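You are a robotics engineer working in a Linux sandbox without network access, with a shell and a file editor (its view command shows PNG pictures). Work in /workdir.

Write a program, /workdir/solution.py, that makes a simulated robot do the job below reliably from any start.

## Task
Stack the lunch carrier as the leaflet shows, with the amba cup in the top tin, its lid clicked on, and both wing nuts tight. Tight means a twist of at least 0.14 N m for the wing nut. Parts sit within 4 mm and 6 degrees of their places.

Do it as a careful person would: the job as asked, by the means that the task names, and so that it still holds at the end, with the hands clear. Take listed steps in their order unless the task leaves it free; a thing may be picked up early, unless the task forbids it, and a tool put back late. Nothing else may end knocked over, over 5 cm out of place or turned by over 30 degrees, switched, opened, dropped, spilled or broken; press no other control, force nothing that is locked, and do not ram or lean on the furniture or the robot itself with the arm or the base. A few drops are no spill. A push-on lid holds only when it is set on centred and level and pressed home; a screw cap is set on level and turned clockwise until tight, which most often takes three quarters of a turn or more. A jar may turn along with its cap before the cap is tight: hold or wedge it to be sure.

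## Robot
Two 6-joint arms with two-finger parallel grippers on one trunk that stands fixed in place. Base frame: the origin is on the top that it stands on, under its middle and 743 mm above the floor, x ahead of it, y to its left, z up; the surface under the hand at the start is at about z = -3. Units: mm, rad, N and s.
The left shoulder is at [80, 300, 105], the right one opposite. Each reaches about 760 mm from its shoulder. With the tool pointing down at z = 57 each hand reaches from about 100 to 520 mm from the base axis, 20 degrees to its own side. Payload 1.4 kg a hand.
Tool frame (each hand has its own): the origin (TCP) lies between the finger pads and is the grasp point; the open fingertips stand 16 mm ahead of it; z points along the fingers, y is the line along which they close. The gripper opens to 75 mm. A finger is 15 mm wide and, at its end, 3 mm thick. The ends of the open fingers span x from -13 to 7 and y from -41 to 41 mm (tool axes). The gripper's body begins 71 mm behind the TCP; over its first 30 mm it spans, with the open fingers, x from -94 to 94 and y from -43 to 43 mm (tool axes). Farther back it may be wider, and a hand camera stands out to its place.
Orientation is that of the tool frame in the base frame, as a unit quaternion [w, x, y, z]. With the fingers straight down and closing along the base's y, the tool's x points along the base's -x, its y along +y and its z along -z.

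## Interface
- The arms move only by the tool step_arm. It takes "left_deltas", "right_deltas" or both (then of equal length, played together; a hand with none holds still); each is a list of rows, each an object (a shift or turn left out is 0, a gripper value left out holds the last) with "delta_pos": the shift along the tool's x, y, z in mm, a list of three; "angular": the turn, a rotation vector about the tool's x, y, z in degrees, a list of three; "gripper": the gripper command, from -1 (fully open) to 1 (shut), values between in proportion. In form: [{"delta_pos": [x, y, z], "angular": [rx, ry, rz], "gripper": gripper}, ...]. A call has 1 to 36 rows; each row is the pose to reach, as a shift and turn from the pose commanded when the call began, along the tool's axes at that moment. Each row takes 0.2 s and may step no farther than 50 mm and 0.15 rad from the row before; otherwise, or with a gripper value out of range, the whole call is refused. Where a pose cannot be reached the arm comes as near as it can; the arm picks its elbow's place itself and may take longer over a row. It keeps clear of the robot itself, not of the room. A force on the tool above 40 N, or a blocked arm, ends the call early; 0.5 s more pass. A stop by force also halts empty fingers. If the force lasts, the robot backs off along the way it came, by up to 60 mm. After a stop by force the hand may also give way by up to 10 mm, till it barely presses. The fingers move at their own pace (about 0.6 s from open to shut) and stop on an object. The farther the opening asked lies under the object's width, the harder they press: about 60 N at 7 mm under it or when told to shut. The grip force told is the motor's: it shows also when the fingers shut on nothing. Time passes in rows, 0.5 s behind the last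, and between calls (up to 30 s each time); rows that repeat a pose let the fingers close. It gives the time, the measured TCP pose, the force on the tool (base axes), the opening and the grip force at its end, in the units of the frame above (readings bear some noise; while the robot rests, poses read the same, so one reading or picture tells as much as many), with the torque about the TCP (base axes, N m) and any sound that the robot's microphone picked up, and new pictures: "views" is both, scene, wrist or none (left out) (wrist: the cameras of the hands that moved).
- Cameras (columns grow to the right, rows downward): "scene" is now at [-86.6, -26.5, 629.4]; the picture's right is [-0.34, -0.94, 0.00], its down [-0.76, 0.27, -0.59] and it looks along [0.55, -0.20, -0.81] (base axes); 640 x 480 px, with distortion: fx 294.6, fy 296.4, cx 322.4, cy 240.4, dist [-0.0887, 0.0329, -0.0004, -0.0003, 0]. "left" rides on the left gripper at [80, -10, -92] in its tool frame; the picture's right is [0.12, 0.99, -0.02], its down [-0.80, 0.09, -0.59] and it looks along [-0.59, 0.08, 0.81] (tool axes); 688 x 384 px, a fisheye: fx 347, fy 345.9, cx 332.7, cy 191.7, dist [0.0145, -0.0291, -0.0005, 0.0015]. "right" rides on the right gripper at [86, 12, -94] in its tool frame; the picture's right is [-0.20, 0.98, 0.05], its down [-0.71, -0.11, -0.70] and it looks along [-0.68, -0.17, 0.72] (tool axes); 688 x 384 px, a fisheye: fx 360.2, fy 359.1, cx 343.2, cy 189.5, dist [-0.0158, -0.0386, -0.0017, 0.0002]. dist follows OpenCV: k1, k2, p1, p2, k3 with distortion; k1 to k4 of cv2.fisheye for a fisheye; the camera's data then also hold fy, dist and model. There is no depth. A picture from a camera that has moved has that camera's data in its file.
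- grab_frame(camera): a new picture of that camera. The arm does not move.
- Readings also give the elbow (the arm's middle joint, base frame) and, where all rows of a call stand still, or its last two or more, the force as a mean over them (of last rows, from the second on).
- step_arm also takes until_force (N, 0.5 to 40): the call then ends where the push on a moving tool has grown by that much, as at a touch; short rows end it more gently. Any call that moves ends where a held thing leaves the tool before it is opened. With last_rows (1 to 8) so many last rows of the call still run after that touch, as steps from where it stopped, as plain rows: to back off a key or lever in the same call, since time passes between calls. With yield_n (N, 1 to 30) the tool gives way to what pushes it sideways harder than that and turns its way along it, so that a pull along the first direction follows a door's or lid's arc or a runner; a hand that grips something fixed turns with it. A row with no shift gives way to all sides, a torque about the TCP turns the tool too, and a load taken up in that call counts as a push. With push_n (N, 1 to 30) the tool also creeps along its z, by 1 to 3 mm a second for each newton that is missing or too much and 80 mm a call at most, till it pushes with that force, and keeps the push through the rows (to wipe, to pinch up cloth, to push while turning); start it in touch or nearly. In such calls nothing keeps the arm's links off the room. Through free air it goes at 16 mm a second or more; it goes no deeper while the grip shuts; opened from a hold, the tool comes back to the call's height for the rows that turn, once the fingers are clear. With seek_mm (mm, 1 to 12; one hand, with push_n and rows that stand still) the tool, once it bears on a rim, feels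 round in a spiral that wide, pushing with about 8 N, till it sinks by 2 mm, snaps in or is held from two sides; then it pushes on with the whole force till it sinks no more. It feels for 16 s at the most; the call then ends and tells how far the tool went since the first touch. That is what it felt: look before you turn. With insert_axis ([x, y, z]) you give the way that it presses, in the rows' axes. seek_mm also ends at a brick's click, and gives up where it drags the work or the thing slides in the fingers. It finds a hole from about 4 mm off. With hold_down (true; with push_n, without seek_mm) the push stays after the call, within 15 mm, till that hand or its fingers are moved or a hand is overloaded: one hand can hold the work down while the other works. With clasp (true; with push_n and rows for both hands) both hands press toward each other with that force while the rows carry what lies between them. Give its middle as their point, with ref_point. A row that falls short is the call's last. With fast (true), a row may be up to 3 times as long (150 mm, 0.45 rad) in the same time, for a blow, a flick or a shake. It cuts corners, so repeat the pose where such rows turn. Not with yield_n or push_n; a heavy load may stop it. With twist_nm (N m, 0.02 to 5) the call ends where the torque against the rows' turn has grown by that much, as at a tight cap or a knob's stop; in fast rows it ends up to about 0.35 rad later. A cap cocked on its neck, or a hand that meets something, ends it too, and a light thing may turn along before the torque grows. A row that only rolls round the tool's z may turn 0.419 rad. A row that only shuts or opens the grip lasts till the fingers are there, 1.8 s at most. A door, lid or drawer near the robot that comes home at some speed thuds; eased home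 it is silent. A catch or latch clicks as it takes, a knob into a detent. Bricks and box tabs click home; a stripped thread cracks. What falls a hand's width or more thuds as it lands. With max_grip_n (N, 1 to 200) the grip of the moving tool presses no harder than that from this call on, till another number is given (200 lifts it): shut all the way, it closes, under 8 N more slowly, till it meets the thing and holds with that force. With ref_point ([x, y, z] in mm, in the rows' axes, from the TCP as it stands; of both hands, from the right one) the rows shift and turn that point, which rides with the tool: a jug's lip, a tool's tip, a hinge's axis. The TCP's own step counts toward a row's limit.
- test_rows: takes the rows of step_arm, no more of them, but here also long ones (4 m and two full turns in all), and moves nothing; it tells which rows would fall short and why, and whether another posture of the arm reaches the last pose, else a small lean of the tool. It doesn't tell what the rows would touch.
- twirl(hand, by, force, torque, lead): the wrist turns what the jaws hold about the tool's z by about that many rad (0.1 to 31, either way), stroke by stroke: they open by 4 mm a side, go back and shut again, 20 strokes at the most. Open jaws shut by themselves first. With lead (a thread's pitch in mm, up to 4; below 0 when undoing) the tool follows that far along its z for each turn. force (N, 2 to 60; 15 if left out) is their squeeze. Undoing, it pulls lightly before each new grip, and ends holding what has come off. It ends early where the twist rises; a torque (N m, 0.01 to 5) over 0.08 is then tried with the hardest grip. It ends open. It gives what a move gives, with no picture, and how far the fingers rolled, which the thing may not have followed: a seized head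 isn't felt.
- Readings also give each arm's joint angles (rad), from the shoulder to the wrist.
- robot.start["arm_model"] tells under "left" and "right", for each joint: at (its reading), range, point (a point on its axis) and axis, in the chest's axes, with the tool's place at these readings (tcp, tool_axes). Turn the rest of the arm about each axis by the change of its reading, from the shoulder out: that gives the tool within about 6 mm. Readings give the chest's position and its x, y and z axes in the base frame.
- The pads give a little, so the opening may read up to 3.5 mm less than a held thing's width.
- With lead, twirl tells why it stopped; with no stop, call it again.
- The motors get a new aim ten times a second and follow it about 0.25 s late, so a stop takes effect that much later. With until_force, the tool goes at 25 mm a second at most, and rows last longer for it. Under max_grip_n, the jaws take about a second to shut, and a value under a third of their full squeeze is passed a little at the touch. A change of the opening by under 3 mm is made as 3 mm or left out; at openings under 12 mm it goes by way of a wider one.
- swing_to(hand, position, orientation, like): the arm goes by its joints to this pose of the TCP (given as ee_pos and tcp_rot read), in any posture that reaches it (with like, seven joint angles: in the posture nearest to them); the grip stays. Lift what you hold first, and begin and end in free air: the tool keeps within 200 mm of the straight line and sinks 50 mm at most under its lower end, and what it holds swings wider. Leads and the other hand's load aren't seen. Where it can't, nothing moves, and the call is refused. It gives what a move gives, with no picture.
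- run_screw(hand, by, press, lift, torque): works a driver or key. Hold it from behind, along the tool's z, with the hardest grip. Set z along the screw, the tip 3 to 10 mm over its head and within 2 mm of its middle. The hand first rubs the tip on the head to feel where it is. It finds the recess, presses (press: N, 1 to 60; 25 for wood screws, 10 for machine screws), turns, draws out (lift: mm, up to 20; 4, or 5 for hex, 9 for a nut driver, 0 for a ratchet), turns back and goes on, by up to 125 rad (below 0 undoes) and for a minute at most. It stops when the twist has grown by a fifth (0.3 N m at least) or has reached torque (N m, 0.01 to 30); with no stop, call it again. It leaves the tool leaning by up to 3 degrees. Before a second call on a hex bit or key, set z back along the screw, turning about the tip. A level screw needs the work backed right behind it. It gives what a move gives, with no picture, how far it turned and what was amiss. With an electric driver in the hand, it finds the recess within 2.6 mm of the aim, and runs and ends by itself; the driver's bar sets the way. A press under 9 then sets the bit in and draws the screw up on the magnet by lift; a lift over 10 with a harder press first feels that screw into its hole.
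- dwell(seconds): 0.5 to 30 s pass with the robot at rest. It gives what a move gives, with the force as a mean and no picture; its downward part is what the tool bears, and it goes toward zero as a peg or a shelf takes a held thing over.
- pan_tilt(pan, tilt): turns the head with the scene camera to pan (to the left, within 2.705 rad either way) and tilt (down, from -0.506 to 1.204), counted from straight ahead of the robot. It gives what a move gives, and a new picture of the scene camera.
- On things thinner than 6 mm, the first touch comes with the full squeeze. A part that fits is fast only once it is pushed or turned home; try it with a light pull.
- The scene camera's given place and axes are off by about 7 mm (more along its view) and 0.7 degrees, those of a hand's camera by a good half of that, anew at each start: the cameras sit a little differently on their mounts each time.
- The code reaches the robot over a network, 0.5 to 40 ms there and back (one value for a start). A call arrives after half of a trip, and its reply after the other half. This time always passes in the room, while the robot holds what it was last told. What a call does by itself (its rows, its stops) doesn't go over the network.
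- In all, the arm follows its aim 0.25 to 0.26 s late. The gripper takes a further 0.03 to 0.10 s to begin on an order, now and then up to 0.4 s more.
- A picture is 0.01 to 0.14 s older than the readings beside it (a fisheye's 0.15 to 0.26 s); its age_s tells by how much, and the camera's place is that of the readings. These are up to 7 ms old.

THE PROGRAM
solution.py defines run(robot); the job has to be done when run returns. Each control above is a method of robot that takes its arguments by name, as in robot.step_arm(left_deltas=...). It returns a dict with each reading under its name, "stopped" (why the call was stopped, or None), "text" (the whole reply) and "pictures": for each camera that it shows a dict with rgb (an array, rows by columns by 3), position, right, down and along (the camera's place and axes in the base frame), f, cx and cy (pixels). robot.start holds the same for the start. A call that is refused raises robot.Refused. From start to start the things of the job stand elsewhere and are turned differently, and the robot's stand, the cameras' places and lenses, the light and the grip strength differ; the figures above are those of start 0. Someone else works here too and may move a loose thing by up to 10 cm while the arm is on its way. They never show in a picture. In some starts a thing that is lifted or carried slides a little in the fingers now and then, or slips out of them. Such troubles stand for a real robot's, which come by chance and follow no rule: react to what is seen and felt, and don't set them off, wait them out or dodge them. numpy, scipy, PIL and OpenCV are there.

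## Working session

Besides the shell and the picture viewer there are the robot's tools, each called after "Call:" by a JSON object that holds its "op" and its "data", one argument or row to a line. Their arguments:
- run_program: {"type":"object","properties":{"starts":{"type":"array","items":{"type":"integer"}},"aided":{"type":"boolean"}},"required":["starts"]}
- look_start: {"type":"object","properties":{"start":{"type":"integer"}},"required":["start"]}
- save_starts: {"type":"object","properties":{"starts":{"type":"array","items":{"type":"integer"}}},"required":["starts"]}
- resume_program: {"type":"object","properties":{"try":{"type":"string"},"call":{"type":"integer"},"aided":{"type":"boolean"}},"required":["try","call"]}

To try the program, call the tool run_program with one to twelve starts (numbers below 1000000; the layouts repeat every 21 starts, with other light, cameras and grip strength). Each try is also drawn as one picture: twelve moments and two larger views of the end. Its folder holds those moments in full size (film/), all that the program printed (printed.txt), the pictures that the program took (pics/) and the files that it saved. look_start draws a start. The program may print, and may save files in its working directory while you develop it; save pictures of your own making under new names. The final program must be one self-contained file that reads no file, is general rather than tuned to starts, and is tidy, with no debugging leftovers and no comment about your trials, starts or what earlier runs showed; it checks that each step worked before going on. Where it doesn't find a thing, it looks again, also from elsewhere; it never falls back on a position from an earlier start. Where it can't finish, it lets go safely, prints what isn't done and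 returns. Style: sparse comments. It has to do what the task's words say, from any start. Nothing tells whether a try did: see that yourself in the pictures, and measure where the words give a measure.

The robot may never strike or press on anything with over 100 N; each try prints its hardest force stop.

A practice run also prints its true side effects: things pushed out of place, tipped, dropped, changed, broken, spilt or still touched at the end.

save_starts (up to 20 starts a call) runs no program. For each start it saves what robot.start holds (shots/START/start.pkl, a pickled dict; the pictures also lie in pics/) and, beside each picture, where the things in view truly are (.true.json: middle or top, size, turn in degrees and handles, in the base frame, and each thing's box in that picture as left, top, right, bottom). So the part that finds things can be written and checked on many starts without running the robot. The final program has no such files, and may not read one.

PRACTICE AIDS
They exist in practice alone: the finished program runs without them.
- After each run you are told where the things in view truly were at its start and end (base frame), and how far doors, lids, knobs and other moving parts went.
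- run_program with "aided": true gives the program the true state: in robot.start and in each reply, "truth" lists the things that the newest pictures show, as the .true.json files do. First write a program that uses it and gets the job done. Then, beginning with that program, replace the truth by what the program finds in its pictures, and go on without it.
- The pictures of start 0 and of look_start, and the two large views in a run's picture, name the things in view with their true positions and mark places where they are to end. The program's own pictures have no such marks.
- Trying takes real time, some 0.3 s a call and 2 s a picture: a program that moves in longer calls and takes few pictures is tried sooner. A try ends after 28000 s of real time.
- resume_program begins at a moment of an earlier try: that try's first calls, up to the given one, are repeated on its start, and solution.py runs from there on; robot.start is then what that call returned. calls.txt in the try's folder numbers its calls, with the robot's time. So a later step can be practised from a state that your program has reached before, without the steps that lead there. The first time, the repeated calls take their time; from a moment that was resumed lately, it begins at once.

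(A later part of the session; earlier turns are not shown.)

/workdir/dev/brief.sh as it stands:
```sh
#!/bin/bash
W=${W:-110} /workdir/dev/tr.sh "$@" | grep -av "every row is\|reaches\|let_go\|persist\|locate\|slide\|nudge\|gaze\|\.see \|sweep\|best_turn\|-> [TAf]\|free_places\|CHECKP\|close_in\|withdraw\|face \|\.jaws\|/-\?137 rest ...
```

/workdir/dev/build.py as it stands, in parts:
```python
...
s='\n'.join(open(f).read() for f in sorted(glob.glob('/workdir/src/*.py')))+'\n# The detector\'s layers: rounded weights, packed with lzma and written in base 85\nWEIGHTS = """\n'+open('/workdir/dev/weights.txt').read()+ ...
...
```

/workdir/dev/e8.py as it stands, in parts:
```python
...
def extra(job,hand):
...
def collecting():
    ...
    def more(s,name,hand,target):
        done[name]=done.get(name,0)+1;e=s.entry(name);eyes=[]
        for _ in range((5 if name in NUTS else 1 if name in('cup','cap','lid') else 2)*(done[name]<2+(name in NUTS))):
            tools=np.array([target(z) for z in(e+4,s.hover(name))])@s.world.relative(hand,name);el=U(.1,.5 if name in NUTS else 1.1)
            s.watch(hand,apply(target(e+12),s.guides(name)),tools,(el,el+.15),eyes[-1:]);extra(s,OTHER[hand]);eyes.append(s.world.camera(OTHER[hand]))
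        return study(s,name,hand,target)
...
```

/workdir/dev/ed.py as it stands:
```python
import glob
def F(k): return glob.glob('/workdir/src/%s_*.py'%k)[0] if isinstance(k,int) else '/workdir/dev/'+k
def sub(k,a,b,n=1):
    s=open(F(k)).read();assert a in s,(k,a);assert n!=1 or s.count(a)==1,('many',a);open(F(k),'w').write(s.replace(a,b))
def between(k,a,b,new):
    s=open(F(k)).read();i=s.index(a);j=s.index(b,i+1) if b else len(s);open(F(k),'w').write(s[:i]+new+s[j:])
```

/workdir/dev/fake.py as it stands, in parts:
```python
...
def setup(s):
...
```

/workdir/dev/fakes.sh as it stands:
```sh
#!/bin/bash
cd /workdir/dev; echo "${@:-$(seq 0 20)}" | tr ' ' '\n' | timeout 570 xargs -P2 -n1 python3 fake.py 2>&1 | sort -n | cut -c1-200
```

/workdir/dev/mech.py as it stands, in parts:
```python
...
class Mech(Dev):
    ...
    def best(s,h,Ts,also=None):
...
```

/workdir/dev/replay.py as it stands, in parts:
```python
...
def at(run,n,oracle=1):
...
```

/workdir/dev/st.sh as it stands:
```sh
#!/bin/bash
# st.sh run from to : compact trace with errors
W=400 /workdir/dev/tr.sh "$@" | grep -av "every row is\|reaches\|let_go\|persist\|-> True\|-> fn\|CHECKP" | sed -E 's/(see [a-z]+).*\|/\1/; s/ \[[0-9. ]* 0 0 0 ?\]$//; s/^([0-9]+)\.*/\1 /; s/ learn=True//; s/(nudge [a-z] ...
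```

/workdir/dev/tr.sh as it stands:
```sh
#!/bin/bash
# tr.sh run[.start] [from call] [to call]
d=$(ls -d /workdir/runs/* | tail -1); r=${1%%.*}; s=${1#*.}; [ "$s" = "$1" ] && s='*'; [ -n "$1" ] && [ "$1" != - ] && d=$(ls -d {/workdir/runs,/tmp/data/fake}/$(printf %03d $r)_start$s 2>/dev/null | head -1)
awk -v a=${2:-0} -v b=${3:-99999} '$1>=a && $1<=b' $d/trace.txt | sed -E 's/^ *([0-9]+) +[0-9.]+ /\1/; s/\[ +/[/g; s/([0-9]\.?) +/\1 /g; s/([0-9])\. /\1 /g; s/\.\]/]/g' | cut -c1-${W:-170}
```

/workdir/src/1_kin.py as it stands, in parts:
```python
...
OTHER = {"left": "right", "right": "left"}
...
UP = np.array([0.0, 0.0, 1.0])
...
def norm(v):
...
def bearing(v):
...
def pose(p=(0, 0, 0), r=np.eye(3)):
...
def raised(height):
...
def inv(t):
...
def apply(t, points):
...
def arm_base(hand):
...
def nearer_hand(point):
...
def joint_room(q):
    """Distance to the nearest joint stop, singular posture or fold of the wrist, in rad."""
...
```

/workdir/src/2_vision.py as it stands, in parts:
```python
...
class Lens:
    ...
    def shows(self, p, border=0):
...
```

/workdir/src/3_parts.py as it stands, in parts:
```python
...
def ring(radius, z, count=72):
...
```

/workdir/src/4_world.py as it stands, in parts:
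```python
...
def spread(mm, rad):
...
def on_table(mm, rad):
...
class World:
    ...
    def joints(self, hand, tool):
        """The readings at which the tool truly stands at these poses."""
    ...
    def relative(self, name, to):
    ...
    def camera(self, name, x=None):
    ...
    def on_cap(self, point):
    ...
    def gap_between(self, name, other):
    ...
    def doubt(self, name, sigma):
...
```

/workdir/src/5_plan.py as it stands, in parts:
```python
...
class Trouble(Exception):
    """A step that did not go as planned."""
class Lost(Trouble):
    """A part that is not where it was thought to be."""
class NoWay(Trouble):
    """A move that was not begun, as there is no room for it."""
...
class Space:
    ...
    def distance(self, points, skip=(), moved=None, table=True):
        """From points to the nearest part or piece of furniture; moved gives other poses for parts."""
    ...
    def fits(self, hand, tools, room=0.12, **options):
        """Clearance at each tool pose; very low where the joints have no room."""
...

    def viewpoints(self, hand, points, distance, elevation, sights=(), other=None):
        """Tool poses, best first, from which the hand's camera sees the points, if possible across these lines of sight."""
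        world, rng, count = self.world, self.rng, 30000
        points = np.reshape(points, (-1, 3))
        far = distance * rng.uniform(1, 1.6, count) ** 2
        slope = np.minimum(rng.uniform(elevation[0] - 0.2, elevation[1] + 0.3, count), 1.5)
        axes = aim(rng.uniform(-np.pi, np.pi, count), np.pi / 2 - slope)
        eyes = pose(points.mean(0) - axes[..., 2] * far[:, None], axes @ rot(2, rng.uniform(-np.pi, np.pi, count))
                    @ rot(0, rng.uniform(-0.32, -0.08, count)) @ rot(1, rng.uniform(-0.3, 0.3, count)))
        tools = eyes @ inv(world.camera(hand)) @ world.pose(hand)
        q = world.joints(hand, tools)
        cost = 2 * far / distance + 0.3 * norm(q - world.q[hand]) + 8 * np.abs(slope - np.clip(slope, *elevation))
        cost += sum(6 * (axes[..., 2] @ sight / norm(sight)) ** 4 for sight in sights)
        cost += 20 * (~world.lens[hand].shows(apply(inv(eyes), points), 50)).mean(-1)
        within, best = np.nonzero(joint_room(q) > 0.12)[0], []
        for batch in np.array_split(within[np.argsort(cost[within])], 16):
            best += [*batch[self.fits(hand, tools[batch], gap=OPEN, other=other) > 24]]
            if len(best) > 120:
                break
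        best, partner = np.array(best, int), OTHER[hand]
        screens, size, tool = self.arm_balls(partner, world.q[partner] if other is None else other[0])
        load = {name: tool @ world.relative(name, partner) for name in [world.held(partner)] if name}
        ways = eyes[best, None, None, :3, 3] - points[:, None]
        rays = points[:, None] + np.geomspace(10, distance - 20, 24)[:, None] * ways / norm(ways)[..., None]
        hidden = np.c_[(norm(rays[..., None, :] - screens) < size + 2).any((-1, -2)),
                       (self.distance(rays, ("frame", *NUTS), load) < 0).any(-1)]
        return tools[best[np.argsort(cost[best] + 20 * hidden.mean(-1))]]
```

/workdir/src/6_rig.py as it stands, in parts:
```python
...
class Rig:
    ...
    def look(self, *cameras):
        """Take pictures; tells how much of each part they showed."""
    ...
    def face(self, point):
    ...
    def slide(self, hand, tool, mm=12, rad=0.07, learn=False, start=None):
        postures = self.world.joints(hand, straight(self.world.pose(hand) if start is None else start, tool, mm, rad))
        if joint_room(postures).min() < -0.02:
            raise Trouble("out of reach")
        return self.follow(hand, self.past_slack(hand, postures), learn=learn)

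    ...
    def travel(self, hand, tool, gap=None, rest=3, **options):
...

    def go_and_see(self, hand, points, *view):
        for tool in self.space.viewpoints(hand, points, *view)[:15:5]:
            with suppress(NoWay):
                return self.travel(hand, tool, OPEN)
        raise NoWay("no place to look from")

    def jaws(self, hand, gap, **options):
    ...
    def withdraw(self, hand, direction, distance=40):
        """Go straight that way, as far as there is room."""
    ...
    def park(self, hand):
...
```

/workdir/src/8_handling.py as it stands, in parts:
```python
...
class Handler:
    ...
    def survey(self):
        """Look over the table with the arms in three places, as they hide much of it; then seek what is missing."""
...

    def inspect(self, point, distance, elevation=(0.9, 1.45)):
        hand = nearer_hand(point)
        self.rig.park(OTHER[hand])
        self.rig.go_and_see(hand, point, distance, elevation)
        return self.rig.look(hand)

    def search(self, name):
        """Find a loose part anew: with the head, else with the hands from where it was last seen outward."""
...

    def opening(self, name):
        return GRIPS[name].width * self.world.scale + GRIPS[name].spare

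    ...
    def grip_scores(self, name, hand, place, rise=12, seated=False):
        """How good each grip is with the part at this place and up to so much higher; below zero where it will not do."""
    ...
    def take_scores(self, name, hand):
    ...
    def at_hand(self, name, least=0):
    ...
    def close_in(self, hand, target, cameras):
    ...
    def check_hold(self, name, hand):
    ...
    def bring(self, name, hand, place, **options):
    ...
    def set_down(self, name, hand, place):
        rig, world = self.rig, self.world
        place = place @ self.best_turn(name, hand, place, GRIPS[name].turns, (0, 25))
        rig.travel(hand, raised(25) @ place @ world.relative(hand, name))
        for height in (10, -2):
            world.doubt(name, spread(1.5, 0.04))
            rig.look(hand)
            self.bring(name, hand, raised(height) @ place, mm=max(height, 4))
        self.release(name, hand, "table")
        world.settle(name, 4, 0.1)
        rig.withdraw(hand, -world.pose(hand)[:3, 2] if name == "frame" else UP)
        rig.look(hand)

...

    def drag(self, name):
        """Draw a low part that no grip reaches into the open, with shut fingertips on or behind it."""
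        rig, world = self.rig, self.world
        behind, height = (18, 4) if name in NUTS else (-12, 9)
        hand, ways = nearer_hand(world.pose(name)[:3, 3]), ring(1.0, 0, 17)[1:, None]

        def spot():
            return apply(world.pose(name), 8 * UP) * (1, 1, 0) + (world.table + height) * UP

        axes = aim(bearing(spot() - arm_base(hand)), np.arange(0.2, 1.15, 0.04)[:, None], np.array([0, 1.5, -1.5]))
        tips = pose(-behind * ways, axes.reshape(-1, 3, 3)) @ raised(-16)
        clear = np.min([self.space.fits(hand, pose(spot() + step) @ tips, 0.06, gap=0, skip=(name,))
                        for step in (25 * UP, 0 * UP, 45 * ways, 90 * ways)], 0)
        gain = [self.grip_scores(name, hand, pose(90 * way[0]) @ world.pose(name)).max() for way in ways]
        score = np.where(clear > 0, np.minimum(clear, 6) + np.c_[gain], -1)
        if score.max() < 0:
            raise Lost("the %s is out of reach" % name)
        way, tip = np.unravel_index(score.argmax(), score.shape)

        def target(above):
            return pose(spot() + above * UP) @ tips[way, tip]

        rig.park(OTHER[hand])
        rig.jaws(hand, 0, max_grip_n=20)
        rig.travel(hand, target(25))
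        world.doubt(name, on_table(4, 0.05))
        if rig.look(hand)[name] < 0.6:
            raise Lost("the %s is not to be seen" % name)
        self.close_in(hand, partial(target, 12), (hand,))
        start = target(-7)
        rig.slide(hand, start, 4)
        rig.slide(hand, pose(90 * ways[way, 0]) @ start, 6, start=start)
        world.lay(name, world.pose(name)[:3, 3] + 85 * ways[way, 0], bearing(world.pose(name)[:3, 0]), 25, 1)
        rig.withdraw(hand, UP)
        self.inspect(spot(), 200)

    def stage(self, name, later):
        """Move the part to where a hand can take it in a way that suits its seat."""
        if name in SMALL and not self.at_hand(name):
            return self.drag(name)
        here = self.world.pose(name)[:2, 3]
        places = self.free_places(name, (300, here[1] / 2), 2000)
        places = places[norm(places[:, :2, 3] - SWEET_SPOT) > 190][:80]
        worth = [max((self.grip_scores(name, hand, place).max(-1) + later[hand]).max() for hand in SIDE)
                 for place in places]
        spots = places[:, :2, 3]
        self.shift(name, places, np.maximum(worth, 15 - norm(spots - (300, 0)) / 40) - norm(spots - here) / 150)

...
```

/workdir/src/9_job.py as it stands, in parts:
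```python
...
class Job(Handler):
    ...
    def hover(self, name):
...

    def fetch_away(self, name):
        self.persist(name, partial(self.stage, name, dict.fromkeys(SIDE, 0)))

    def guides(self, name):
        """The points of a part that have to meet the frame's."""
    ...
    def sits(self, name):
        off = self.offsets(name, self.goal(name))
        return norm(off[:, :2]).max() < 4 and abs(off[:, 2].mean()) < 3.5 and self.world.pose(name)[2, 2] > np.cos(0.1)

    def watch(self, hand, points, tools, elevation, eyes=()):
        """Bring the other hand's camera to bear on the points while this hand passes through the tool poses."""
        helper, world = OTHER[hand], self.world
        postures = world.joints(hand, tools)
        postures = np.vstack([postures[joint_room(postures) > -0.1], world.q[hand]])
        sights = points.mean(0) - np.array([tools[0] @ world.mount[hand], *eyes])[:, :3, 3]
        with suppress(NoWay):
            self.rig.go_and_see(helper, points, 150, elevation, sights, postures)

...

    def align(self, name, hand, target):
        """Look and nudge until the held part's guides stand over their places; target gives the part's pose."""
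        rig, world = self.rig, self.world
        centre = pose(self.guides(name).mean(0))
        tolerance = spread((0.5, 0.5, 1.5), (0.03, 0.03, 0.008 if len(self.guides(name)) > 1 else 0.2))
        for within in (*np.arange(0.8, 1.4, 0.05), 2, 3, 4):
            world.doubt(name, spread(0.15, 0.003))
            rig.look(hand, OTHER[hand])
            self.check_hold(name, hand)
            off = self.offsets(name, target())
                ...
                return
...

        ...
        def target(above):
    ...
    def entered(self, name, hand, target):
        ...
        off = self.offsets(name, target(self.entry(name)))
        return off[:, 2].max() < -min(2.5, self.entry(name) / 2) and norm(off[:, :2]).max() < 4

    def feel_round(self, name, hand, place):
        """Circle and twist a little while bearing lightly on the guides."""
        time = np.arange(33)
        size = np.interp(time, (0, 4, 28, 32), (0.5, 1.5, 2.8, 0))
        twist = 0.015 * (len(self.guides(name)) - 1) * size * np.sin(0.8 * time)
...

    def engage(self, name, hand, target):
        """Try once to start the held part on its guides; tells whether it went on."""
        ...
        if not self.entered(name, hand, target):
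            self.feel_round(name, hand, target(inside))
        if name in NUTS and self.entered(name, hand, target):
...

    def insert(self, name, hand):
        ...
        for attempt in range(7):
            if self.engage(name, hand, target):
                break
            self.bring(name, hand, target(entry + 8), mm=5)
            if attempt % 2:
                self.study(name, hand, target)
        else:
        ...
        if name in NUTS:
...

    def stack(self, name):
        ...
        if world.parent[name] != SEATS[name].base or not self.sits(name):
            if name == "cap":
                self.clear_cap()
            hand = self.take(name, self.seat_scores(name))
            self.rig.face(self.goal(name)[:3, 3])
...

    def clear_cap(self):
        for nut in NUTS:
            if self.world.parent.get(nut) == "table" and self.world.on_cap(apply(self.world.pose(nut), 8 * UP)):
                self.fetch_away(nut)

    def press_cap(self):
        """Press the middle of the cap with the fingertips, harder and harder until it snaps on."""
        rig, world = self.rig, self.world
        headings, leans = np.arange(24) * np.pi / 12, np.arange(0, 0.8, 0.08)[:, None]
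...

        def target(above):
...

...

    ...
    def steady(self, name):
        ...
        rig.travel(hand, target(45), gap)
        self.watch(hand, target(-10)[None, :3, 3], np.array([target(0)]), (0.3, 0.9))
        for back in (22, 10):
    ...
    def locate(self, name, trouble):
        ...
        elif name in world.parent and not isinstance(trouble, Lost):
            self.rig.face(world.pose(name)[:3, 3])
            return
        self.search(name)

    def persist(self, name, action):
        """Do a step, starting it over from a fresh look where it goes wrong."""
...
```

```bash
cd /workdir/dev; python3 - <<'EOF'
from ed import *
sub(9,'''        return norm(off[:, :2]).max() < 4 and abs(off[:, 2].mean()) < 3.5 and self.world.pose(name)[2, 2] > np.cos(0.1)
''','''        level = self.world.pose(name)[2, 2] > np.cos(0.1)
        return level and norm(off[:, :2]).max() < 4 * len(off) and abs(off[:, 2].mean()) < 3.5
''')
between(9,'    def watch(','    def align(','''    def watch(self, hand, point, tools, elevation, sights=()):
        """Bring the other hand's camera to bear on the point while this hand passes through the tool poses."""
        helper, world = OTHER[hand], self.world
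        postures = world.joints(hand, tools)
        postures = np.vstack([postures[joint_room(postures) > -0.1], world.q[hand]])
        sights = [point - (tools[0] @ world.mount[hand])[:3, 3], *sights]
        with suppress(NoWay):
            self.rig.go_and_see(helper, point, 150, elevation, sights, postures)

    def study(self, name, hand, target, anew=False):
        """Look at the held part over its guides from two sides with the other hand, and leave that hand watching."""
        rig, world, entry, helper = self.rig, self.world, self.entry(name), OTHER[hand]
        low, high = (0.15, 0.55), (0.8, 1.2)
        sights = [target(0)[:3, 1]] * (len(self.guides(name)) - 1)
        world.doubt("frame", on_table(3, 0.03))
        world.doubt(name, spread(2, 0.04))
        for count, elevation in enumerate([high] if name in ("cup", "cap") else [low] * 4 if name in NUTS else [high, low]):
            tools = np.array([target(z) for z in (entry + 4, self.hover(name), entry / 2, 0)]) @ world.relative(hand, name)
            point = min(apply(target(entry + 9), self.guides(name)), key=lambda guide: norm(guide - arm_base(helper)))
            if anew or count and name in NUTS:
                sights.append(point - world.camera(helper)[:3, 3])
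            self.watch(hand, point, tools, elevation, sights)
            if rig.look(helper)[name] > 0.8 and count:
                break
        rig.look(hand)
        self.check_hold(name, hand)

''')
sub(9,'''        return off[:, 2].max() < -min(2.5, self.entry(name) / 2) and norm(off[:, :2]).max() < 4
''','''        return off[:, 2].max() < -2.5 * (name != "lid") and norm(off[:, :2]).max() < 2 + 2 * len(off)
''')
sub(9,'''    def feel_round(self, name, hand, place):''','''    def feel_round(self, name, hand, place, radius):''')
sub(9,'(0.5, 1.5, 2.8, 0))','(0.5, 1.5, radius, 0))')
sub(9,'def engage(self, name, hand, target):','def engage(self, name, hand, target, radius):')
sub(9,'self.feel_round(name, hand, target(inside))','self.feel_round(name, hand, target(inside), radius)')
sub(9,'if self.engage(name, hand, target):','if self.engage(name, hand, target, 2.8 + 1.5 * (attempt % 2)):')
sub(9,'''            if attempt % 2:
                self.study(name, hand, target)''','''            if attempt % 2:
                self.study(name, hand, target, anew=True)''')
sub(9,'self.watch(hand, target(-10)[None, :3, 3],','self.watch(hand, target(-10)[:3, 3],')
# single point
sub(5,'''    def viewpoints(self, hand, points, distance, elevation, sights=(), other=None):
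        """Tool poses, best first, from which the hand's camera sees the points, if possible across these lines of sight."""''','''    def viewpoints(self, hand, point, distance, elevation, sights=(), other=None):
        """Tool poses, best first, from which the hand's camera sees the point, if possible across these lines of sight."""''')
sub(5,'''        points = np.reshape(points, (-1, 3))
        far = distance''','''        far = distance''')
sub(5,'eyes = pose(points.mean(0) - ','eyes = pose(point - ')
sub(5,'''        cost += 20 * (~world.lens[hand].shows(apply(inv(eyes), points), 50)).mean(-1)
''','')
between(5,'        ways = eyes[best, None, None','','''        ways = eyes[best, None, :3, 3] - point
        rays = point + np.geomspace(10, distance - 20, 24)[:, None] * ways / norm(ways)[..., None]
        cost[best] += 10 * (norm(rays[..., None, :] - screens) < size + 2).any((-1, -2))
        cost[best] += 10 * (self.distance(rays, ("frame", *NUTS), load) < 0).any(-1)
        return tools[best[np.argsort(cost[best])]]

''')
sub(6,'''    def go_and_see(self, hand, points, *view):
        for tool in self.space.viewpoints(hand, points, *view)''','''    def go_and_see(self, hand, point, *view):
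        for tool in self.space.viewpoints(hand, point, *view)''')
sub(6,'''        if joint_room(postures).min() < -0.02:
            raise Trouble("out of reach")''','''        if joint_room(postures).min() < -0.02:
            raise NoWay("out of reach")''')
sub(8,'''            self.bring(name, hand, raised(height) @ place, mm=max(height, 4))
''','''            try:
                self.bring(name, hand, raised(height) @ place, mm=max(height, 4))
            except NoWay:
                rig.withdraw(hand, -UP, 13)
''')
sub('e8.py',"s.watch(hand,apply(target(e+12),s.guides(name)),tools,(el,el+.15),eyes[-1:]);extra(s,OTHER[hand]);eyes.append(s.world.camera(OTHER[hand]))","p=min(apply(target(e+9),s.guides(name)),key=lambda g:norm(g-arm_base(OTHER[hand])));s.watch(hand,p,tools,(el,el+.15),eyes[-1:]);extra(s,OTHER[hand]);eyes.append(p-s.world.camera(OTHER[hand])[:3,3])")
EOF
tail -c 300 ../src/5_plan.py | cat -A | tail -3; cat build.py; sed -n 1,178p ../src/1_kin.py | grep -n "^def \|^[A-Z_]* =" | tr '\n' ' '; grep -n -A6 "^def aim" ../src/1_kin.py
```

```text
        cost[best] += 10 * (self.distance(rays, ("frame", *NUTS), load) < 0).any(-1)$
        return tools[best[np.argsort(cost[best])]]$
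$
"""build.py NET LEVELS -> dev/sol.py (all modules + weights)"""
import sys,glob,lzma,base64,os,numpy as np
sys.path.insert(0,'/workdir/dev')
def blob(name,levels):
    from train import quantise,views
    flat=np.load('/workdir/nets/%s.npy'%name);W=views(flat);b=b''
    for nm,(q,st) in quantise(flat,levels).items(): b+=np.array(q.shape,'<u2').tobytes()+st.astype('<f2').tobytes()+W[nm][-1].astype('<f2').tobytes()+q.astype(np.int8).tobytes()
    t=base64.b85encode(lzma.compress(b,filters=[dict(id=lzma.FILTER_LZMA2,preset=9,lc=0,lp=0,pb=0)])).decode()
    open('/workdir/dev/weights.txt','w').write('\n'.join(t[i:i+120] for i in range(0,len(t),120)))
if len(sys.argv)>2: blob(sys.argv[1],float(sys.argv[2]))
s='\n'.join(open(f).read() for f in sorted(glob.glob('/workdir/src/*.py')))+'\n# The detector\'s layers: rounded weights, packed with lzma and written in base 85\nWEIGHTS = """\n'+open('/workdir/dev/weights.txt').read()+'\n"""\n'
open('/workdir/dev/sol.py','w').write(s);print(len(s))
3:SIDE = {"left": 1.0, "right": -1.0} 4:OTHER = {"left": "right", "right": "left"} 5:DOWN = np.diag([-1.0, 1.0, -1.0]) 6:UP = np.array([0.0, 0.0, 1.0]) 8:FOREARM = np.array([245.0, 0.0, 60.0]) 9:WRIST_IN_TOOL = np.array([-44.0, 0.0, -166.3]) 10:JOINT_LOW = np.array([-2.58, -1.536, -1.536, -3.107, -1.536, -2.059]) 11:JOINT_HIGH = np.array([2.58, 2.059, 1.483, -0.035, 1.536, 2.059]) 12:LINK_MASSES = ((1.4, (0, 0, 130)), (1.0, (120, 0, 55)), (0.47, (20, 0, -55)), (0.4, (0, 0, -35)), (0.7, (-35, 0, -90))) 15:def norm(v): 19:def wrap(angle, period=2 * np.pi): 23:def bearing(v): 27:def rot(axis, angle): 38:def turn(vector): 42:def turn_vector(r): 46:def pose(p=(0, 0, 0), r=np.eye(3)): 53:def raised(height): 57:def spun(angle): 61:def inv(t): 66:def apply(t, points): 71:def shifted(t, step): 76:def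 step_between(a, b): 81:def straight(a, b, mm, rad): 87:def aim(heading, lean, roll=0.0): 92:def arm_base(hand): 96:def nearer_hand(point): 100:def links(hand, q): 113:def fk(hand, q): 117:def ik(hand, tool): 135:def joint_room(q): 146:def joint_lines(hand, frames): 154:def jacobian(hand, q, point): 159:def gravity(hand, q, load): 172:def read_joints(hand, reply): 87:def aim(heading, lean, roll=0.0):
88-    """Tool axes with the fingers leaning from straight down toward the heading."""
89-    return rot(2, heading) @ rot(1, -np.asarray(lean)) @ DOWN @ rot(2, roll)
90-
91-
92-def arm_base(hand):
93-    return np.array([60.0, 300.0 * SIDE[hand], SHOULDER_Z])
```

```bash
cd /workdir/dev; python3 build.py; grep -a "drag" ../runs/031_start66/trace.txt | head -3; grep -a -c "drag" ../runs/0{27,28,29,30,31}*/trace.txt | grep -v ':0' | tr '\n' ' '; python3 - <<'EOF'
from replay import *
import re
n=int([l for l in open('../runs/031_start66/trace.txt',errors='ignore') if 'drag' in l][0].split()[0])
job=at('31.66',n);w=job.world;name='cap';hand='right'
print(w.pose('cap')[:3,3],{k:w.pose(k)[:2,3].round() for k in w.parent if w.parent[k]=='table'},job.space.sides,job.space.board)
ways=ring(1.0,0,17)[1:,None];leans=np.arange(0.2,1.3,0.04);rolls=np.array([0,.7,-.7,1.5,-1.5])
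for behind,height in((36,4),(33,5),(-12,9)):
    spot=w.pose(name)[:3,3]*(1,1,0)+(w.table+height)*UP
    axes=aim(bearing(spot-arm_base(hand)),leans[:,None],rolls)
    tips=pose(-behind*ways,axes.reshape(-1,3,3))@raised(-16)
    clear=np.min([job.space.fits(hand,pose(spot+step)@tips,0.06,gap=0,skip=(name,)) for step in(25*UP,0*UP,45*ways,90*ways)],0).reshape(16,-1,5)
    print(behind,height)
    for i in range(3,9):
        gain=job.grip_scores(name,hand,pose(90*ways[i,0])@w.pose(name)).max()
        print('  %d gain %.0f'%(np.degrees(bearing(ways[i,0])),gain),[(float(r),leans[c>0].round(2)[[0,-1]].tolist()) for r,c in zip(rolls,clear[i].T) if (c>0).any()])
EOF
```

```text
404553
 452  535.7 .....drag cap
 491  611.0 .....drag cap
 518  662.7 .....drag cap
../runs/029_start23/trace.txt:2 ../runs/029_start24/trace.txt:8 ../runs/029_start26/trace.txt:1 ../runs/029_start38/trace.txt:8 ../runs/030_start50/trace.txt:21 ../runs/030_start51/trace.txt:1 ../runs/031_start66/trace.txt:6 ../runs/031_start68/trace.txt:1 ../runs/031_start69/trace.txt:2 ../runs/031_start71/trace.txt:1 ../runs/031_start77/trace.txt:1 ../runs/031_start80/trace.txt:2 ../runs/031_start81/trace.txt:2 [ 654.8 -696.9   -9.1] {'frame': array([313.,  95.]), 'lid': array([ 219., -138.]), 'handle': array([ 244., -325.]), 'cap': array([ 655., -697.]), 'block': array([ 504., -575.]), 'second nut': array([ 621., -655.]), 'nut': array([ 620., -430.])} (np.float64(-807.0506377065038), 640.0) (array([[   0.2,    1. ,    0. ,  560. ],
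       [  -1. ,    0.2,    0. , -173.7],
       [   0. ,    0. ,    1. ,   -8.9],
       [   0. ,    0. ,    0. ,    1. ]]), np.float64(233.9517800132753))
36 4
  90 gain -980 [(-1.5, [0.92, 0.92])]
  112 gain 25 []
  135 gain 26 []
  157 gain 24 []
  180 gain 25 [(1.5, [0.96, 1.08])]
  -157 gain -980 [(1.5, [0.92, 1.08])]
33 5
  90 gain -980 [(-1.5, [0.92, 0.92])]
  112 gain 25 []
  135 gain 26 []
  157 gain 24 []
  180 gain 25 [(1.5, [0.96, 1.08])]
  -157 gain -980 [(1.5, [0.92, 1.08])]
-12 9
  90 gain -980 [(0.7, [0.92, 1.04])]
  112 gain 25 []
  135 gain 26 []
  157 gain 24 []
  180 gain 25 [(1.5, [0.8, 1.12])]
  -157 gain -980 [(1.5, [0.8, 1.12])]
```

```bash
cd /workdir/dev; python3 - <<'EOF'
from replay import *
job=at('31.66',452);w=job.world;name='cap';hand='right'
ways=ring(1.0,0,17)[1:,None];leans=np.arange(0.2,1.3,0.04);rolls=np.array([0,.7,-.7,1.5,-1.5])
for name,behind,height in(('second nut',18,4),('cap',36,4),('cap',33,5)):
    spot=apply(w.pose(name),8*UP)*(1,1,0)+(w.table+height)*UP
    axes=aim(bearing(spot-arm_base(hand)),leans[:,None],rolls)
    tips=pose(-behind*ways,axes.reshape(-1,3,3))@raised(-16)
    clear=np.min([job.space.fits(hand,pose(spot+step)@tips,0.06,gap=0,skip=(name,'second nut')) for step in(25*UP,0*UP,45*ways,90*ways)],0).reshape(16,-1,5)
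    print(behind,height)
    for i in range(3,9):
        gain=job.grip_scores(name,hand,pose(90*ways[i,0])@w.pose(name)).max()
        print('  %d gain %.0f'%(np.degrees(bearing(ways[i,0])),gain),[(float(r),leans[c>0].round(2)[[0,-1]].tolist()) for r,c in zip(rolls,clear[i].T) if (c>0).any()])
EOF
./brief.sh 30.50 | tr ';' '\n' | grep -a "drag\|TROUBLE" | head -30 | tr '\n' ';'
```

```text
18 4
  90 gain 23 [(0.7, [0.76, 0.76]), (-1.5, [0.64, 0.68])]
  112 gain 23 [(-1.5, [0.64, 0.72])]
  135 gain -978 []
  157 gain -978 []
  180 gain -978 []
  -157 gain 24 [(1.5, [0.64, 0.64])]
36 4
  90 gain -980 [(-1.5, [0.92, 0.92])]
  112 gain 25 [(-1.5, [0.96, 0.96])]
  135 gain 26 []
  157 gain 24 []
  180 gain 25 [(1.5, [0.96, 1.12])]
  -157 gain -980 [(1.5, [0.92, 1.08]), (-1.5, [0.92, 0.92])]
33 5
  90 gain -980 [(-1.5, [0.92, 0.92])]
  112 gain 25 [(-1.5, [0.96, 1.0])]
  135 gain 26 []
  157 gain 24 []
  180 gain 25 [(1.5, [0.96, 1.12])]
  -157 gain -980 [(1.5, [0.92, 1.08])]
59 TROUBLE stopped in row 6 (left hand): the held thing left the tool;152 TROUBLE the green lies otherwise than expected;268 TROUBLE the green does not go on;683 TROUBLE the blue does not go on;842 TROUBLE the blue does not sit in its place;1042 TROUBLE the second nut is not to be seen;1052 drag second nut;1052 TROUBLE the second nut is out of reach;1061 drag second nut;1061 TROUBLE the second nut is out of reach;1073 TROUBLE the second nut is not to be seen;1083 drag second nut;1083 TROUBLE the second nut is out of reach;1092 drag second nut;1092 TROUBLE the second nut is out of reach;1101 drag second nut;1101 TROUBLE the second nut is out of reach;1130 TROUBLE no place to look from;1134 TROUBLE no place to look from;1157 TROUBLE the second nut is nowhere to be seen;1164 drag second nut;1164 TROUBLE the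 second nut is out of reach;1176 TROUBLE the second nut is not to be seen;1208 TROUBLE no place to look from;1237 TROUBLE the second nut is nowhere to be seen;1243 drag second nut;1243 TROUBLE the second nut is out of reach;1252 drag second nut;1252 TROUBLE the second nut is out of reach;1261 drag second nut;
```

```bash
cd /workdir/dev; python3 - <<'EOF'
from replay import *
job=at('31.66',452);w=job.world;name='cap';hand='right'
ways=ring(1.0,0,25)[1:,None];leans=np.arange(0.2,1.3,0.04);rolls=np.array([0,.7,-.7,1.5,-1.5])
for L in 90,45:
  for dh in(0,.3,-.3):
    behind,height=36,4
    spot=apply(w.pose(name),8*UP)*(1,1,0)+(w.table+height)*UP
    axes=aim(bearing(spot-arm_base(hand))+dh,leans[:,None],rolls)
    tips=pose(-behind*ways,axes.reshape(-1,3,3))@raised(-16)
    clear=np.min([job.space.fits(hand,pose(spot+step)@tips,0.06,gap=0,skip=(name,'second nut')) for step in(25*UP,0*UP,L/2*ways,L*ways)],0).reshape(24,-1,5)
    print(L,'back to',round(np.degrees(bearing(arm_base(hand)-spot)+dh)),end=': ')
    for i in range(6,13):
        print('%d'%np.degrees(bearing(ways[i,0])),*['(%.1f %.2f-%.2f c%.0f)'%(r,*leans[c>0][[0,-1]],c.max()) for r,c in zip(rolls,clear[i].T) if (c>0).any()],end='; ')
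    print()
EOF
./brief.sh 29.24 | tr ';' '\n' | grep -a "drag\|TROUBLE" | head -12 | tr '\n' ';'; python3 view.py 031.66 3 m 455 457 459 465 497 503 2>&1 | tail -2; ./st.sh 31.66 452 470
```

```text
90 back to 146: 105 (-1.5 0.96-0.96 c2); 119; 135; 149; 165; 180 (1.5 0.96-1.12 c6); -165 (1.5 0.96-1.08 c6); 
90 back to 163: 105; 119; 135; 149; 165; 180; -165 (1.5 1.08-1.08 c2); 
90 back to 129: 105; 119; 135; 149; 165; 180; -165 (1.5 0.92-1.00 c2); 
45 back to 146: 105 (1.5 1.00-1.08 c5) (-1.5 0.96-1.08 c6); 119 (1.5 1.00-1.08 c5) (-1.5 1.00-1.12 c5); 135 (1.5 1.04-1.12 c5) (-1.5 1.00-1.12 c5); 149 (1.5 1.00-1.12 c5) (-1.5 1.00-1.08 c5); 165 (1.5 1.00-1.16 c5) (-1.5 1.00-1.08 c5); 180 (1.5 0.96-1.12 c6) (-1.5 1.00-1.08 c5); -165 (1.5 0.96-1.08 c6) (-1.5 0.96-1.08 c6); 
45 back to 163: 105 (-1.5 0.92-0.96 c1); 119 (-1.5 0.96-0.96 c0); 135; 149; 165; 180 (1.5 1.16-1.16 c3); -165 (1.5 1.08-1.16 c5) (-1.5 0.92-0.96 c6); 
45 back to 129: 105 (1.5 0.92-0.96 c6); 119 (1.5 0.96-0.96 c2); 135 (1.5 0.96-0.96 c2); 149 (1.5 0.96-0.96 c2); 165 (1.5 0.96-0.96 c3); 180 (1.5 0.96-0.96 c4); -165 (1.5 0.92-1.00 c6); 
360 drag cap;373 drag cap;389 drag cap;401 drag cap;418 TROUBLE no grip suits the cap;424 drag cap;434 drag cap;451 drag cap;1087 drag second nut;1105 TROUBLE out of reach;1191 TROUBLE out of reach;452 JUMP second nut [625.8 -658.9];452 see scene frame[-0.7 -1.4 -0.2 0 ] cap[4 -4.8 -0.4 0 ];452 close_cup;452 stack cap;452 clear_cap;452 take cap {};452 stage cap {};452 drag cap;452 travel L T[250 480 230]/-137 rest=1;453 jaws R 0 max_grip_n=20;454  -> 0;454 travel R T[637 -695 36]/58;456 see R frame[-0.7 -1.4 -0.2 0 ] cap[5.5 -5.5 -0.3 0 ];456 close_in R fn (right);456 slide R T[639 -696 23]/58 5;458 see R frame[-0.7 -1.4 -0.2 0 ] cap[5.4 -5.2 -0.3 0 ];458 nudge R [0.7 -0.3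 -3 -0 -0 0 ];460 see R frame[-0.7 -1.4 -0.2 0 ] cap[5.3 -4.9 -0.3 0 ];460 nudge R [-0.3 0.5 -3.5 -0 0 0 ];462 see R frame[-0.7 -1.4 -0.2 0 ] cap[5.2 -4.8 -0.3 0 ];462 nudge R [-0.4 0.7 -2.6 0 0 -0 ];464 see R frame[-0.7 -1.4 -0.2 0 ] cap[5.3 -4.8 -0.3 0 ];464 nudge R [2.9 -2 7.1 -0 -0 0 ];465 slide R T[638 -695 4]/58 4;466 slide R T[548 -695 4]/58 6 start=T[638 -695 4]/58;467 withdraw R [0 0 1];467 slide R T[555 -694 45]/59;468 inspect [575.3 -701.8 0.1] 200;468 go_and_see R [575.3 -701.8 0.1] 200 (0.9,1.45);468 travel R T[542 -697 87]/49 75;470 see R frame[-0.7 -1.4 -0.2 0 ] cap[-76.7 -4.8 -0.4 0 ];470 go_and_see R [575.3 -701.8 -9 ] 178 (1.1,1.25) ();470 travel R T[543 -706 74]/42 75;
```

```bash
cd /workdir/dev; python3 - <<'EOF'
from ed import *
between(8,'    def drag(','    def stage(','''    def drag(self, name):
        """Draw a low part that no grip reaches into the open, with shut fingertips behind it."""
        rig, world = self.rig, self.world
        hand, behind = nearer_hand(world.pose(name)[:3, 3]), 18 if name in NUTS else 36

        def spot():
            return apply(world.pose(name), 8 * UP) * (1, 1, 0) + (world.table + 4) * UP

        out = (spot() - arm_base(hand)) * (1, 1, 0)
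        pulls = np.vstack([ring(length, 0, 17)[1:] for length in (90, 50)])
        pulls = pulls[np.abs(spot() + pulls)[:, 1] < max(abs(spot()[1]) + 1, 450), None]
        ways = pulls / norm(pulls)[..., None]
        axes = aim(bearing(out), np.arange(0.2, 1.15, 0.04)[:, None], np.array([0, 1.5, -1.5]))
        tips = pose(-behind * ways, axes.reshape(-1, 3, 3)) @ raised(-16)
        clear = np.min([self.space.fits(hand, pose(spot() + step) @ tips, 0.06, gap=0, skip=(name,))
                        for step in (25 * UP, 0 * UP, pulls / 2, pulls)], 0)
        gain = np.c_[[self.grip_scores(name, hand, pose(pull[0]) @ world.pose(name)).max() for pull in pulls]]
        if norm(out) > 620:
            gain = np.where(ways @ out < -0.9 * norm(out), np.maximum(gain, 0) + 30 * (name == "cap"), gain)
        score = np.where(clear > 0, np.minimum(clear, 6) + gain + norm(pulls) / 15, -1)
        if score.max() < 0:
            raise Lost("the %s is out of reach" % name)
        way, tip = np.unravel_index(score.argmax(), score.shape)

        def target(above):
            return pose(spot() + above * UP) @ tips[way, tip]

        rig.park(OTHER[hand])
        rig.jaws(hand, 0, max_grip_n=20)
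        rig.travel(hand, target(25))
        world.doubt(name, on_table(4, 0.05))
        if rig.look(hand)[name] < 0.6:
            raise Lost("the %s is not to be seen" % name)
        self.close_in(hand, partial(target, 12), (hand,))
        start = target(-7)
        rig.slide(hand, start, 4)
        rig.slide(hand, pose(pulls[way, 0]) @ start, 6, start=start)
        world.lay(name, world.pose(name)[:3, 3] + 0.9 * pulls[way, 0], bearing(world.pose(name)[:3, 0]), 25, 1)
        rig.withdraw(hand, UP)
        self.confirm(name)

''')
sub(8,'''    def opening(self, name):''','''    def confirm(self, name):
        """Take a close look at a small loose part, and seek it if it is not there."""
        self.world.doubt(name, on_table(8, 0.4))
        with suppress(NoWay):
            if all(self.inspect(self.world.pose(name)[:3, 3], far)[name] < 1.2 for far in (200, 260)):
                self.search(name)

    def opening(self, name):''')
sub(9,'''            if name == "cap":
                self.clear_cap()
''','''            if name in SMALL and world.parent[name] == "table":
                self.confirm(name)
            if name == "cap":
                self.clear_cap()
''')
between(9,'    def clear_cap(','    def press_cap(','''    def clear_cap(self):
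        """Take away a nut that lies on the cap, or in the way to it."""
        world = self.world
        for nut in (nut for nut in NUTS if world.parent.get(nut) == "table"):
            if world.on_cap(apply(world.pose(nut), 8 * UP)) or world.gap_between(nut, "cap") < 60 and not self.at_hand("cap"):
                self.fetch_away(nut)

''')
sub(9,'''    def fetch_away(self, name):
        self.persist(name, partial(self.stage, name, dict.fromkeys(SIDE, 0)))
''','''    def fetch_away(self, name):
        self.persist(name, partial(self.stage, name, dict.fromkeys(SIDE, 0)))
''')
EOF
cat fake.py | head -70
```

```text
"""Planner check with a perfect fake robot: fake.py starts..."""
from h import *
import json,glob,h
def truth(s):
    T={}
    for f in glob.glob('/workdir/shots/%d/pics/*.true.json'%s):
        for t in json.load(open(f))['things']:
            if t['name'] in NAMES: T[NAMES[t['name']],tuple(t['centre'])]=t
    return list(T.values())
ALL=dict.fromkeys(PARTS,3.)
def send(self,hand,postures,gap=None,**k):
    w=self.world;S.tap.n+=1
    if np.isnan(postures).any(): raise Trouble('out of reach')
    if gap is not None:
        f=sys._getframe()
        while gap==0 and f.f_code.co_name not in('pick','stroke','steady','drag'): f=f.f_back
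        w.gap[hand]=gap or (GRIPS[f.f_locals['name']].width*w.scale if f.f_code.co_name=='pick' else 20*(f.f_code.co_name!='drag'))
    return {}
def follow(self,hand,postures,rest=2,learn=False,**k):
    w=self.world;send(self,hand,postures,**k);before=w.pose(hand);w.q[hand]=postures[-1];n=w.held(hand)
    if sys._getframe(1).f_code.co_name=='wind':
        a=-step_between(before,w.pose(hand))[5];S.turned[n]+=a;w.local[n]=w.local[n]@raised(-a*.155);return {hand+'_moment':(0,0,.09+.5*max(S.turned[n]-S.seat,0))}
    return {}
Rig.reaches=lambda *a:True;Rig.send=send;Rig.follow=follow;Rig.anchor=lambda s,hd:s.adrift.discard(hd)
def look(s,*a):
    S.tap.n+=len(a);return ALL
FB=Space.find_board;Rig.look=look;Rig.gaze=lambda s,*a:look(s,1);Rig.push=lambda s,*a:setattr(s,'sounds','snap');Space.find_board=lambda s:0;Handler.search=lambda s,n:0
_rel=Handler.release
def release(s,name,hand,parent):
    _rel(s,name,hand,parent)
    if parent!='table': s.world.local[name][2,3]=s.seat(name)[2,3]
Handler.release=release
_route=Space.route
def route(s,*a,**k):
    try: return _route(s,*a,**k)
    except NoWay:
        d=s.world.detect;s.world.detect=None;pickle.dump((s,a,k),open('/tmp/data/noway_%s_%d.pkl'%(S.out.name.split('start')[1].split('/')[0],S.tap.n),'wb'));s.world.detect=d;raise
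Space.route=route
def setup(s):
    class R: start=pickle.load(open('/workdir/shots/%d/start.pkl'%(s%21),'rb'))
    S.tap=types.SimpleNamespace(n=0,t=0,truth=truth(s%21),dump=lambda *a:None);os.makedirs('/tmp/data/fake/999_start%d'%s,exist_ok=True);S.out=open('/tmp/data/fake/999_start%d/trace.txt'%s,'w');S.turned=dict.fromkeys(NUTS,0.);S.seat=5
    job=Job(R);w=job.world;oracle(w,S.tap.truth);oracle(w,S.tap.truth);job.space.rng=np.random.default_rng(s)
    for t in S.tap.truth:
        if 'leaflet' in t['name']:
            Rm=rot(2,np.radians(t['yaw']));c=np.array(t['centre']);Rm=Rm if Rm[:,1]@c>0 else Rm@rot(2,np.pi)
            B=pose((*(c-Rm[:,1]*t['size'][1]/2)[:2],w.table),Rm);w.board_points=apply(B,np.outer(np.linspace(-.48,.48,50)*t['size'][0],(1,0,0)));FB(job.space)
    return job
if __name__=='__main__':
  for s in map(int,sys.argv[1:]):
    job=setup(s);t0=time.process_time();o=[]
    try:
        job.survey()
        for text,name,action in job.steps():
            n=S.tap.n;S.trouble=0;job.persist(name,action);o.append('%s%d%s'%(name[:2],S.tap.n-n,'!'*S.trouble))
        job.recover()
    except Trouble as e: o.append('FAIL %s'%e)
    except Exception: o.append('FAIL '+' '.join([l for l in traceback.format_exc().split('\n') if l and not l.startswith('    ')][-2:]))
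    T=open(S.out.name).read();F=job.world.pose('frame')
    print(s,' '.join(x for x in o if '!' in x or 'FAIL' in x),S.tap.n,'picks',T.count('.pick ')-10,F[:2,3].round(),int(np.degrees(bearing(F[:3,0]))%180),'cpu%d'%(time.process_time()-t0),set(l.split('TROUBLE ')[1] for l in T.split('\n') if 'TROUBLE' in l) or '',flush=True)
```

```bash
cd /workdir/dev; python3 - <<'EOF'
from ed import *
sub(9,'''            if name in SMALL and world.parent[name] == "table":
                self.confirm(name)
''','')
sub(9,'''            self.rig.face(world.pose(name)[:3, 3])
            return
''','''            self.rig.face(world.pose(name)[:3, 3])
            if name in SMALL:
                self.confirm(name)
            return
''')
EOF
python3 build.py; ./fakes.sh 3 5 8 17 2; tail -n 2 ../train_e.log; cat /tmp/data/label31.log
```

```text
405430
2  814 picks 2 [358.  40.] 89 cpu48 
3 FAIL the cap is out of reach 365 picks -4 [292.  60.] 89 cpu19 {'the cap is out of reach'}
5  839 picks 2 [314.  -0.] 89 cpu56 
8  871 picks 3 [314.  20.] 89 cpu59 
17  847 picks 3 [336. -40.] 89 cpu66 
0.06 step 2947 heat 0.589 curve 0.325 pt 2.06 cv 0.88
0.08 step 3301 heat 0.607 curve 0.333 pt 2.08 cv 0.89
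031.66 512 kept 302 bad 20
031.68 454 kept 299 bad 13
031.69 632 kept 360 bad 5
031.71 709 kept 409 bad 44
031.73 519 kept 294 bad 7
```

```bash
cd /workdir/dev; ./brief.sh 999.3 | tr ';' '\n' | grep -a -A22 "close_cup" | head -40 | tr '\n' ';'
```

```text
313 close_cup;313 stack cap;313 clear_cap;313 fetch_away nut;314 confirm nut;314 inspect [621.4 -654.9 -2.9] 200;314 go_and_see right [621.4 -654.9 -2.9] 200 (0.9,1.45);314 travel right T[573 -685 83]/43 75;316 stage nut;316 drag nut;317  -> 0;317 travel right T[620 -658 32]/-124;324 confirm nut;324 inspect [589.8 -588 -2.4] 200;324 go_and_see right [589.8 -588 -2.4] 200 (0.9,1.45);324 travel right T[578 -556 89]/-119 75;326 take cap;326 stage cap;326 drag cap;327  -> 0;327 travel right T[677 -703 28]/58;334 confirm cap;334 inspect [613.4 -679.8 -8.9] 200;--;341 close_cup;341 stack cap;341 clear_cap;341 take cap;341 stage cap;341 drag cap;341 TROUBLE the cap is out of reach;341 recover;345 close_cup;345 stack cap;345 clear_cap;345 take cap;345 stage cap;345 drag cap;345 TROUBLE the cap is out of reach;345 recover;
```

```bash
cd /workdir/dev; python3 - <<'EOF'
from fake import *
job=setup(3);job.survey();w=job.world;name='cap';hand='right'
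print(w.pose('block')[:3,3],np.degrees(bearing(w.pose('block')[:3,0])))
w.lay('nut',np.array([590,-588,0.]),0,1,.1)
ways=ring(1.0,0,17)[1:,None];leans=np.arange(0.2,1.3,0.04);rolls=np.array([0,.7,-.7,1.5,-1.5])
for p in((613,-680),(620,-672)):
  w.lay('cap',np.array([*p,0.]),0,1,.1);print(p,job.take_scores('cap',hand).max())
  for L in 90,50,35:
    behind,height=36,4
    spot=apply(w.pose(name),8*UP)*(1,1,0)+(w.table+height)*UP
    axes=aim(bearing(spot-arm_base(hand)),leans[:,None],rolls)
    tips=pose(-behind*ways,axes.reshape(-1,3,3))@raised(-16)
    clear=np.min([job.space.fits(hand,pose(spot+step)@tips,0.06,gap=0,skip=(name,)) for step in(25*UP,0*UP,L/2*ways,L*ways)],0).reshape(16,-1,5)
    print(L,end=': ')
    for i in range(3,8):
        print('%d g%d'%(np.degrees(bearing(ways[i,0])),job.grip_scores(name,hand,pose(L*ways[i,0])@w.pose(name)).max()),*['(%.1f %.2f-%.2f c%.0f)'%(r,*leans[c>-3][[0,-1]],c.max()) for r,c in zip(rolls,clear[i].T) if (c>-3).any()],end='; ')
    print()
EOF
```

```text
[ 504.  -576.    -3.5] -53.000000000000014
(613, -680) -982.9724753477939
90: 90 g25; 112 g27; 135 g27; 157 g27; 180 g27; 
50: 90 g22; 112 g-976; 135 g26 (0.7 0.96-0.96 c-1); 157 g-976; 180 g18; 
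35: 90 g13; 112 g-977; 135 g23 (0.7 0.96-0.96 c-1); 157 g15 (0.7 0.96-1.00 c2); 180 g17 (0.7 0.92-1.00 c3); 
(620, -672) -983.2773291498822
90: 90 g20; 112 g25; 135 g27; 157 g27; 180 g22; 
50: 90 g18; 112 g17; 135 g20; 157 g24 (0.7 0.96-0.96 c0); 180 g-976 (0.7 0.92-0.96 c2); 
35: 90 g-979; 112 g-977 (0.7 0.96-1.00 c2); 135 g15 (0.7 0.96-1.00 c2); 157 g23 (0.7 0.96-1.00 c3); 180 g16 (0.7 0.92-1.00 c3); 
```

```bash
cd /workdir/dev; python3 - <<'EOF'
from ed import *
between(8,'        out = (spot() - arm_base(hand))','        rig.park(OTHER[hand])\n        rig.jaws(hand, 0, max_grip_n=20)','''        out = (spot() - arm_base(hand)) * (1, 1, 0)
        pulls = np.vstack([ring(length, 0, 17)[1:] for length in (90, 55, 30)])
        gain = np.array([self.grip_scores(name, hand, pose(pull) @ world.pose(name)).max() for pull in pulls])
        if norm(out) > 620:
            gain = np.where(pulls @ out < -0.9 * norm(out) * norm(pulls), np.maximum(gain, 1) + 30 * (name == "cap"), gain)
        useful = np.nonzero((gain > 0) & (np.abs(spot() + pulls)[:, 1] < max(abs(spot()[1]) + 1, 450)))[0].repeat(1000)
        pulls, gain = pulls[useful], gain[useful]
        swerve, lean, roll = self.space.rng.uniform((-0.3, 0.2, -1.6), (0.3, 1.15, 1.6), (len(pulls), 3)).T
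        tips = pose(-behind * pulls / norm(pulls)[:, None], aim(bearing(out) + swerve, lean, roll)) @ raised(-16)
        score = gain + norm(pulls) / 15 + 4 * np.cos(2 * roll) ** 2
        for step in (0 * UP, pulls, pulls / 2, 25 * UP):
            ok = score > 0
            clear = self.space.fits(hand, (pose(spot() + step) @ tips)[ok], 0.06, gap=0, skip=(name,))
            score[ok] = (score[ok] + np.minimum(clear, 6) / 2) * (clear > 0)
        if not score.any():
            raise Lost("the %s is out of reach" % name)
        tip, pull = tips[score.argmax()], pulls[score.argmax()]

        def target(above):
            return pose(spot() + above * UP) @ tip

''')
sub(8,'pose(pulls[way, 0]) @ start','pose(pull) @ start')
sub(8,'0.9 * pulls[way, 0]','0.9 * pull')
EOF
python3 build.py; ./fakes.sh 3 24 45 5 17 2;./brief.sh 999.3 | tr ';' '\n' | grep -a "drag\|inspect" | tr '\n' ';'
```

```text
405572
2  814 picks 2 [358.  40.] 89 cpu50 
3  914 picks 4 [292.  60.] 89 cpu55 {'no place to look from'}
5  839 picks 2 [314.  -0.] 89 cpu57 
17  847 picks 3 [336. -40.] 89 cpu67 
24  909 picks 4 [292.  60.] 89 cpu53 {'no place to look from'}
45  909 picks 4 [292.  60.] 89 cpu58 {'no place to look from'}
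310 inspect [655 -697 -8.8] 200;314 inspect [621.4 -654.9 -2.9] 200;316 drag nut;324 inspect [589.8 -588 -2.4] 200;326 drag cap;334 inspect [630.1 -686.7 -8.9] 200;336 drag cap;344 inspect [555.2 -655.7 -8.9] 200;500 inspect [589.8 -588 -2.4] 200;705 inspect [621 -429.1 -2.9] 200;
```

```bash
cd /workdir/dev; python3 - <<'EOF'
from ed import *
sub(8,'elevation=(0.9, 1.45)','elevation=(0.75, 1.45)')
EOF
python3 build.py e_ema 12; cp weights.txt weights_e2.txt; timeout 550 python3 evalnet.py 030.53 030.57; tail -n 1 ../train_e.log
```

```text
405472
hand red 3% fp0 e9.5 | green 0% fp0 e0.0 | blue 1% fp0 e2.2 | cream 38% fp0 e3.3 | ear 74% fp2 e1.6 | tip 59% fp3 e1.8 | foot 81% fp3 e1.6 | frame 35% fp0 e5.4 | knob 71% fp0 e3.9 | eye 78% fp2 e1.7 | gripend 84% fp3 e1.8 | grip 70% fp0 e4.4 | cup 71% fp0 e1.7 | cap 79% fp0 e1.0 | well 64% fp0 e2.3 | nut 93% fp3 e1.1 | wing 90% fp6 e0.9 | hub 86% fp3 e1.4 | finger 93% fp1 e1.1 | block 57% fp1 e4.0
scene red 87% fp0 e1.2 | green 91% fp0 e1.1 | blue 88% fp0 e1.0 | cream 77% fp0 e1.3 | ear 95% fp16 e0.8 | tip 72% fp6 e1.5 | foot 97% fp2 e0.8 | frame 94% fp0 e1.1 | knob 93% fp1 e1.3 | eye 86% fp4 e0.8 | gripend 94% fp0 e1.3 | grip 92% fp0 e1.2 | cup 97% fp1 e0.6 | cap 92% fp1 e0.5 | well 72% fp1 e1.3 | nut 97% fp5 e0.7 | wing 90% fp10 e1.2 | hub 95% fp6 e2.0 | finger 0% fp1 e0.0 | block 91% fp2 e1.9
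0.08 step 3301 heat 0.607 curve 0.333 pt 2.08 cv 0.89
```

```bash
cd /workdir; rm -f /tmp/data/QUICK /tmp/data/COLLECT; cat solution.py; free -m | head -2
```

```text
import sys
sys.path.insert(0,'/workdir/dev')
from e8 import run
               total        used        free      shared  buff/cache   available
Mem:            3984        1414         153          17        2709        2570
```

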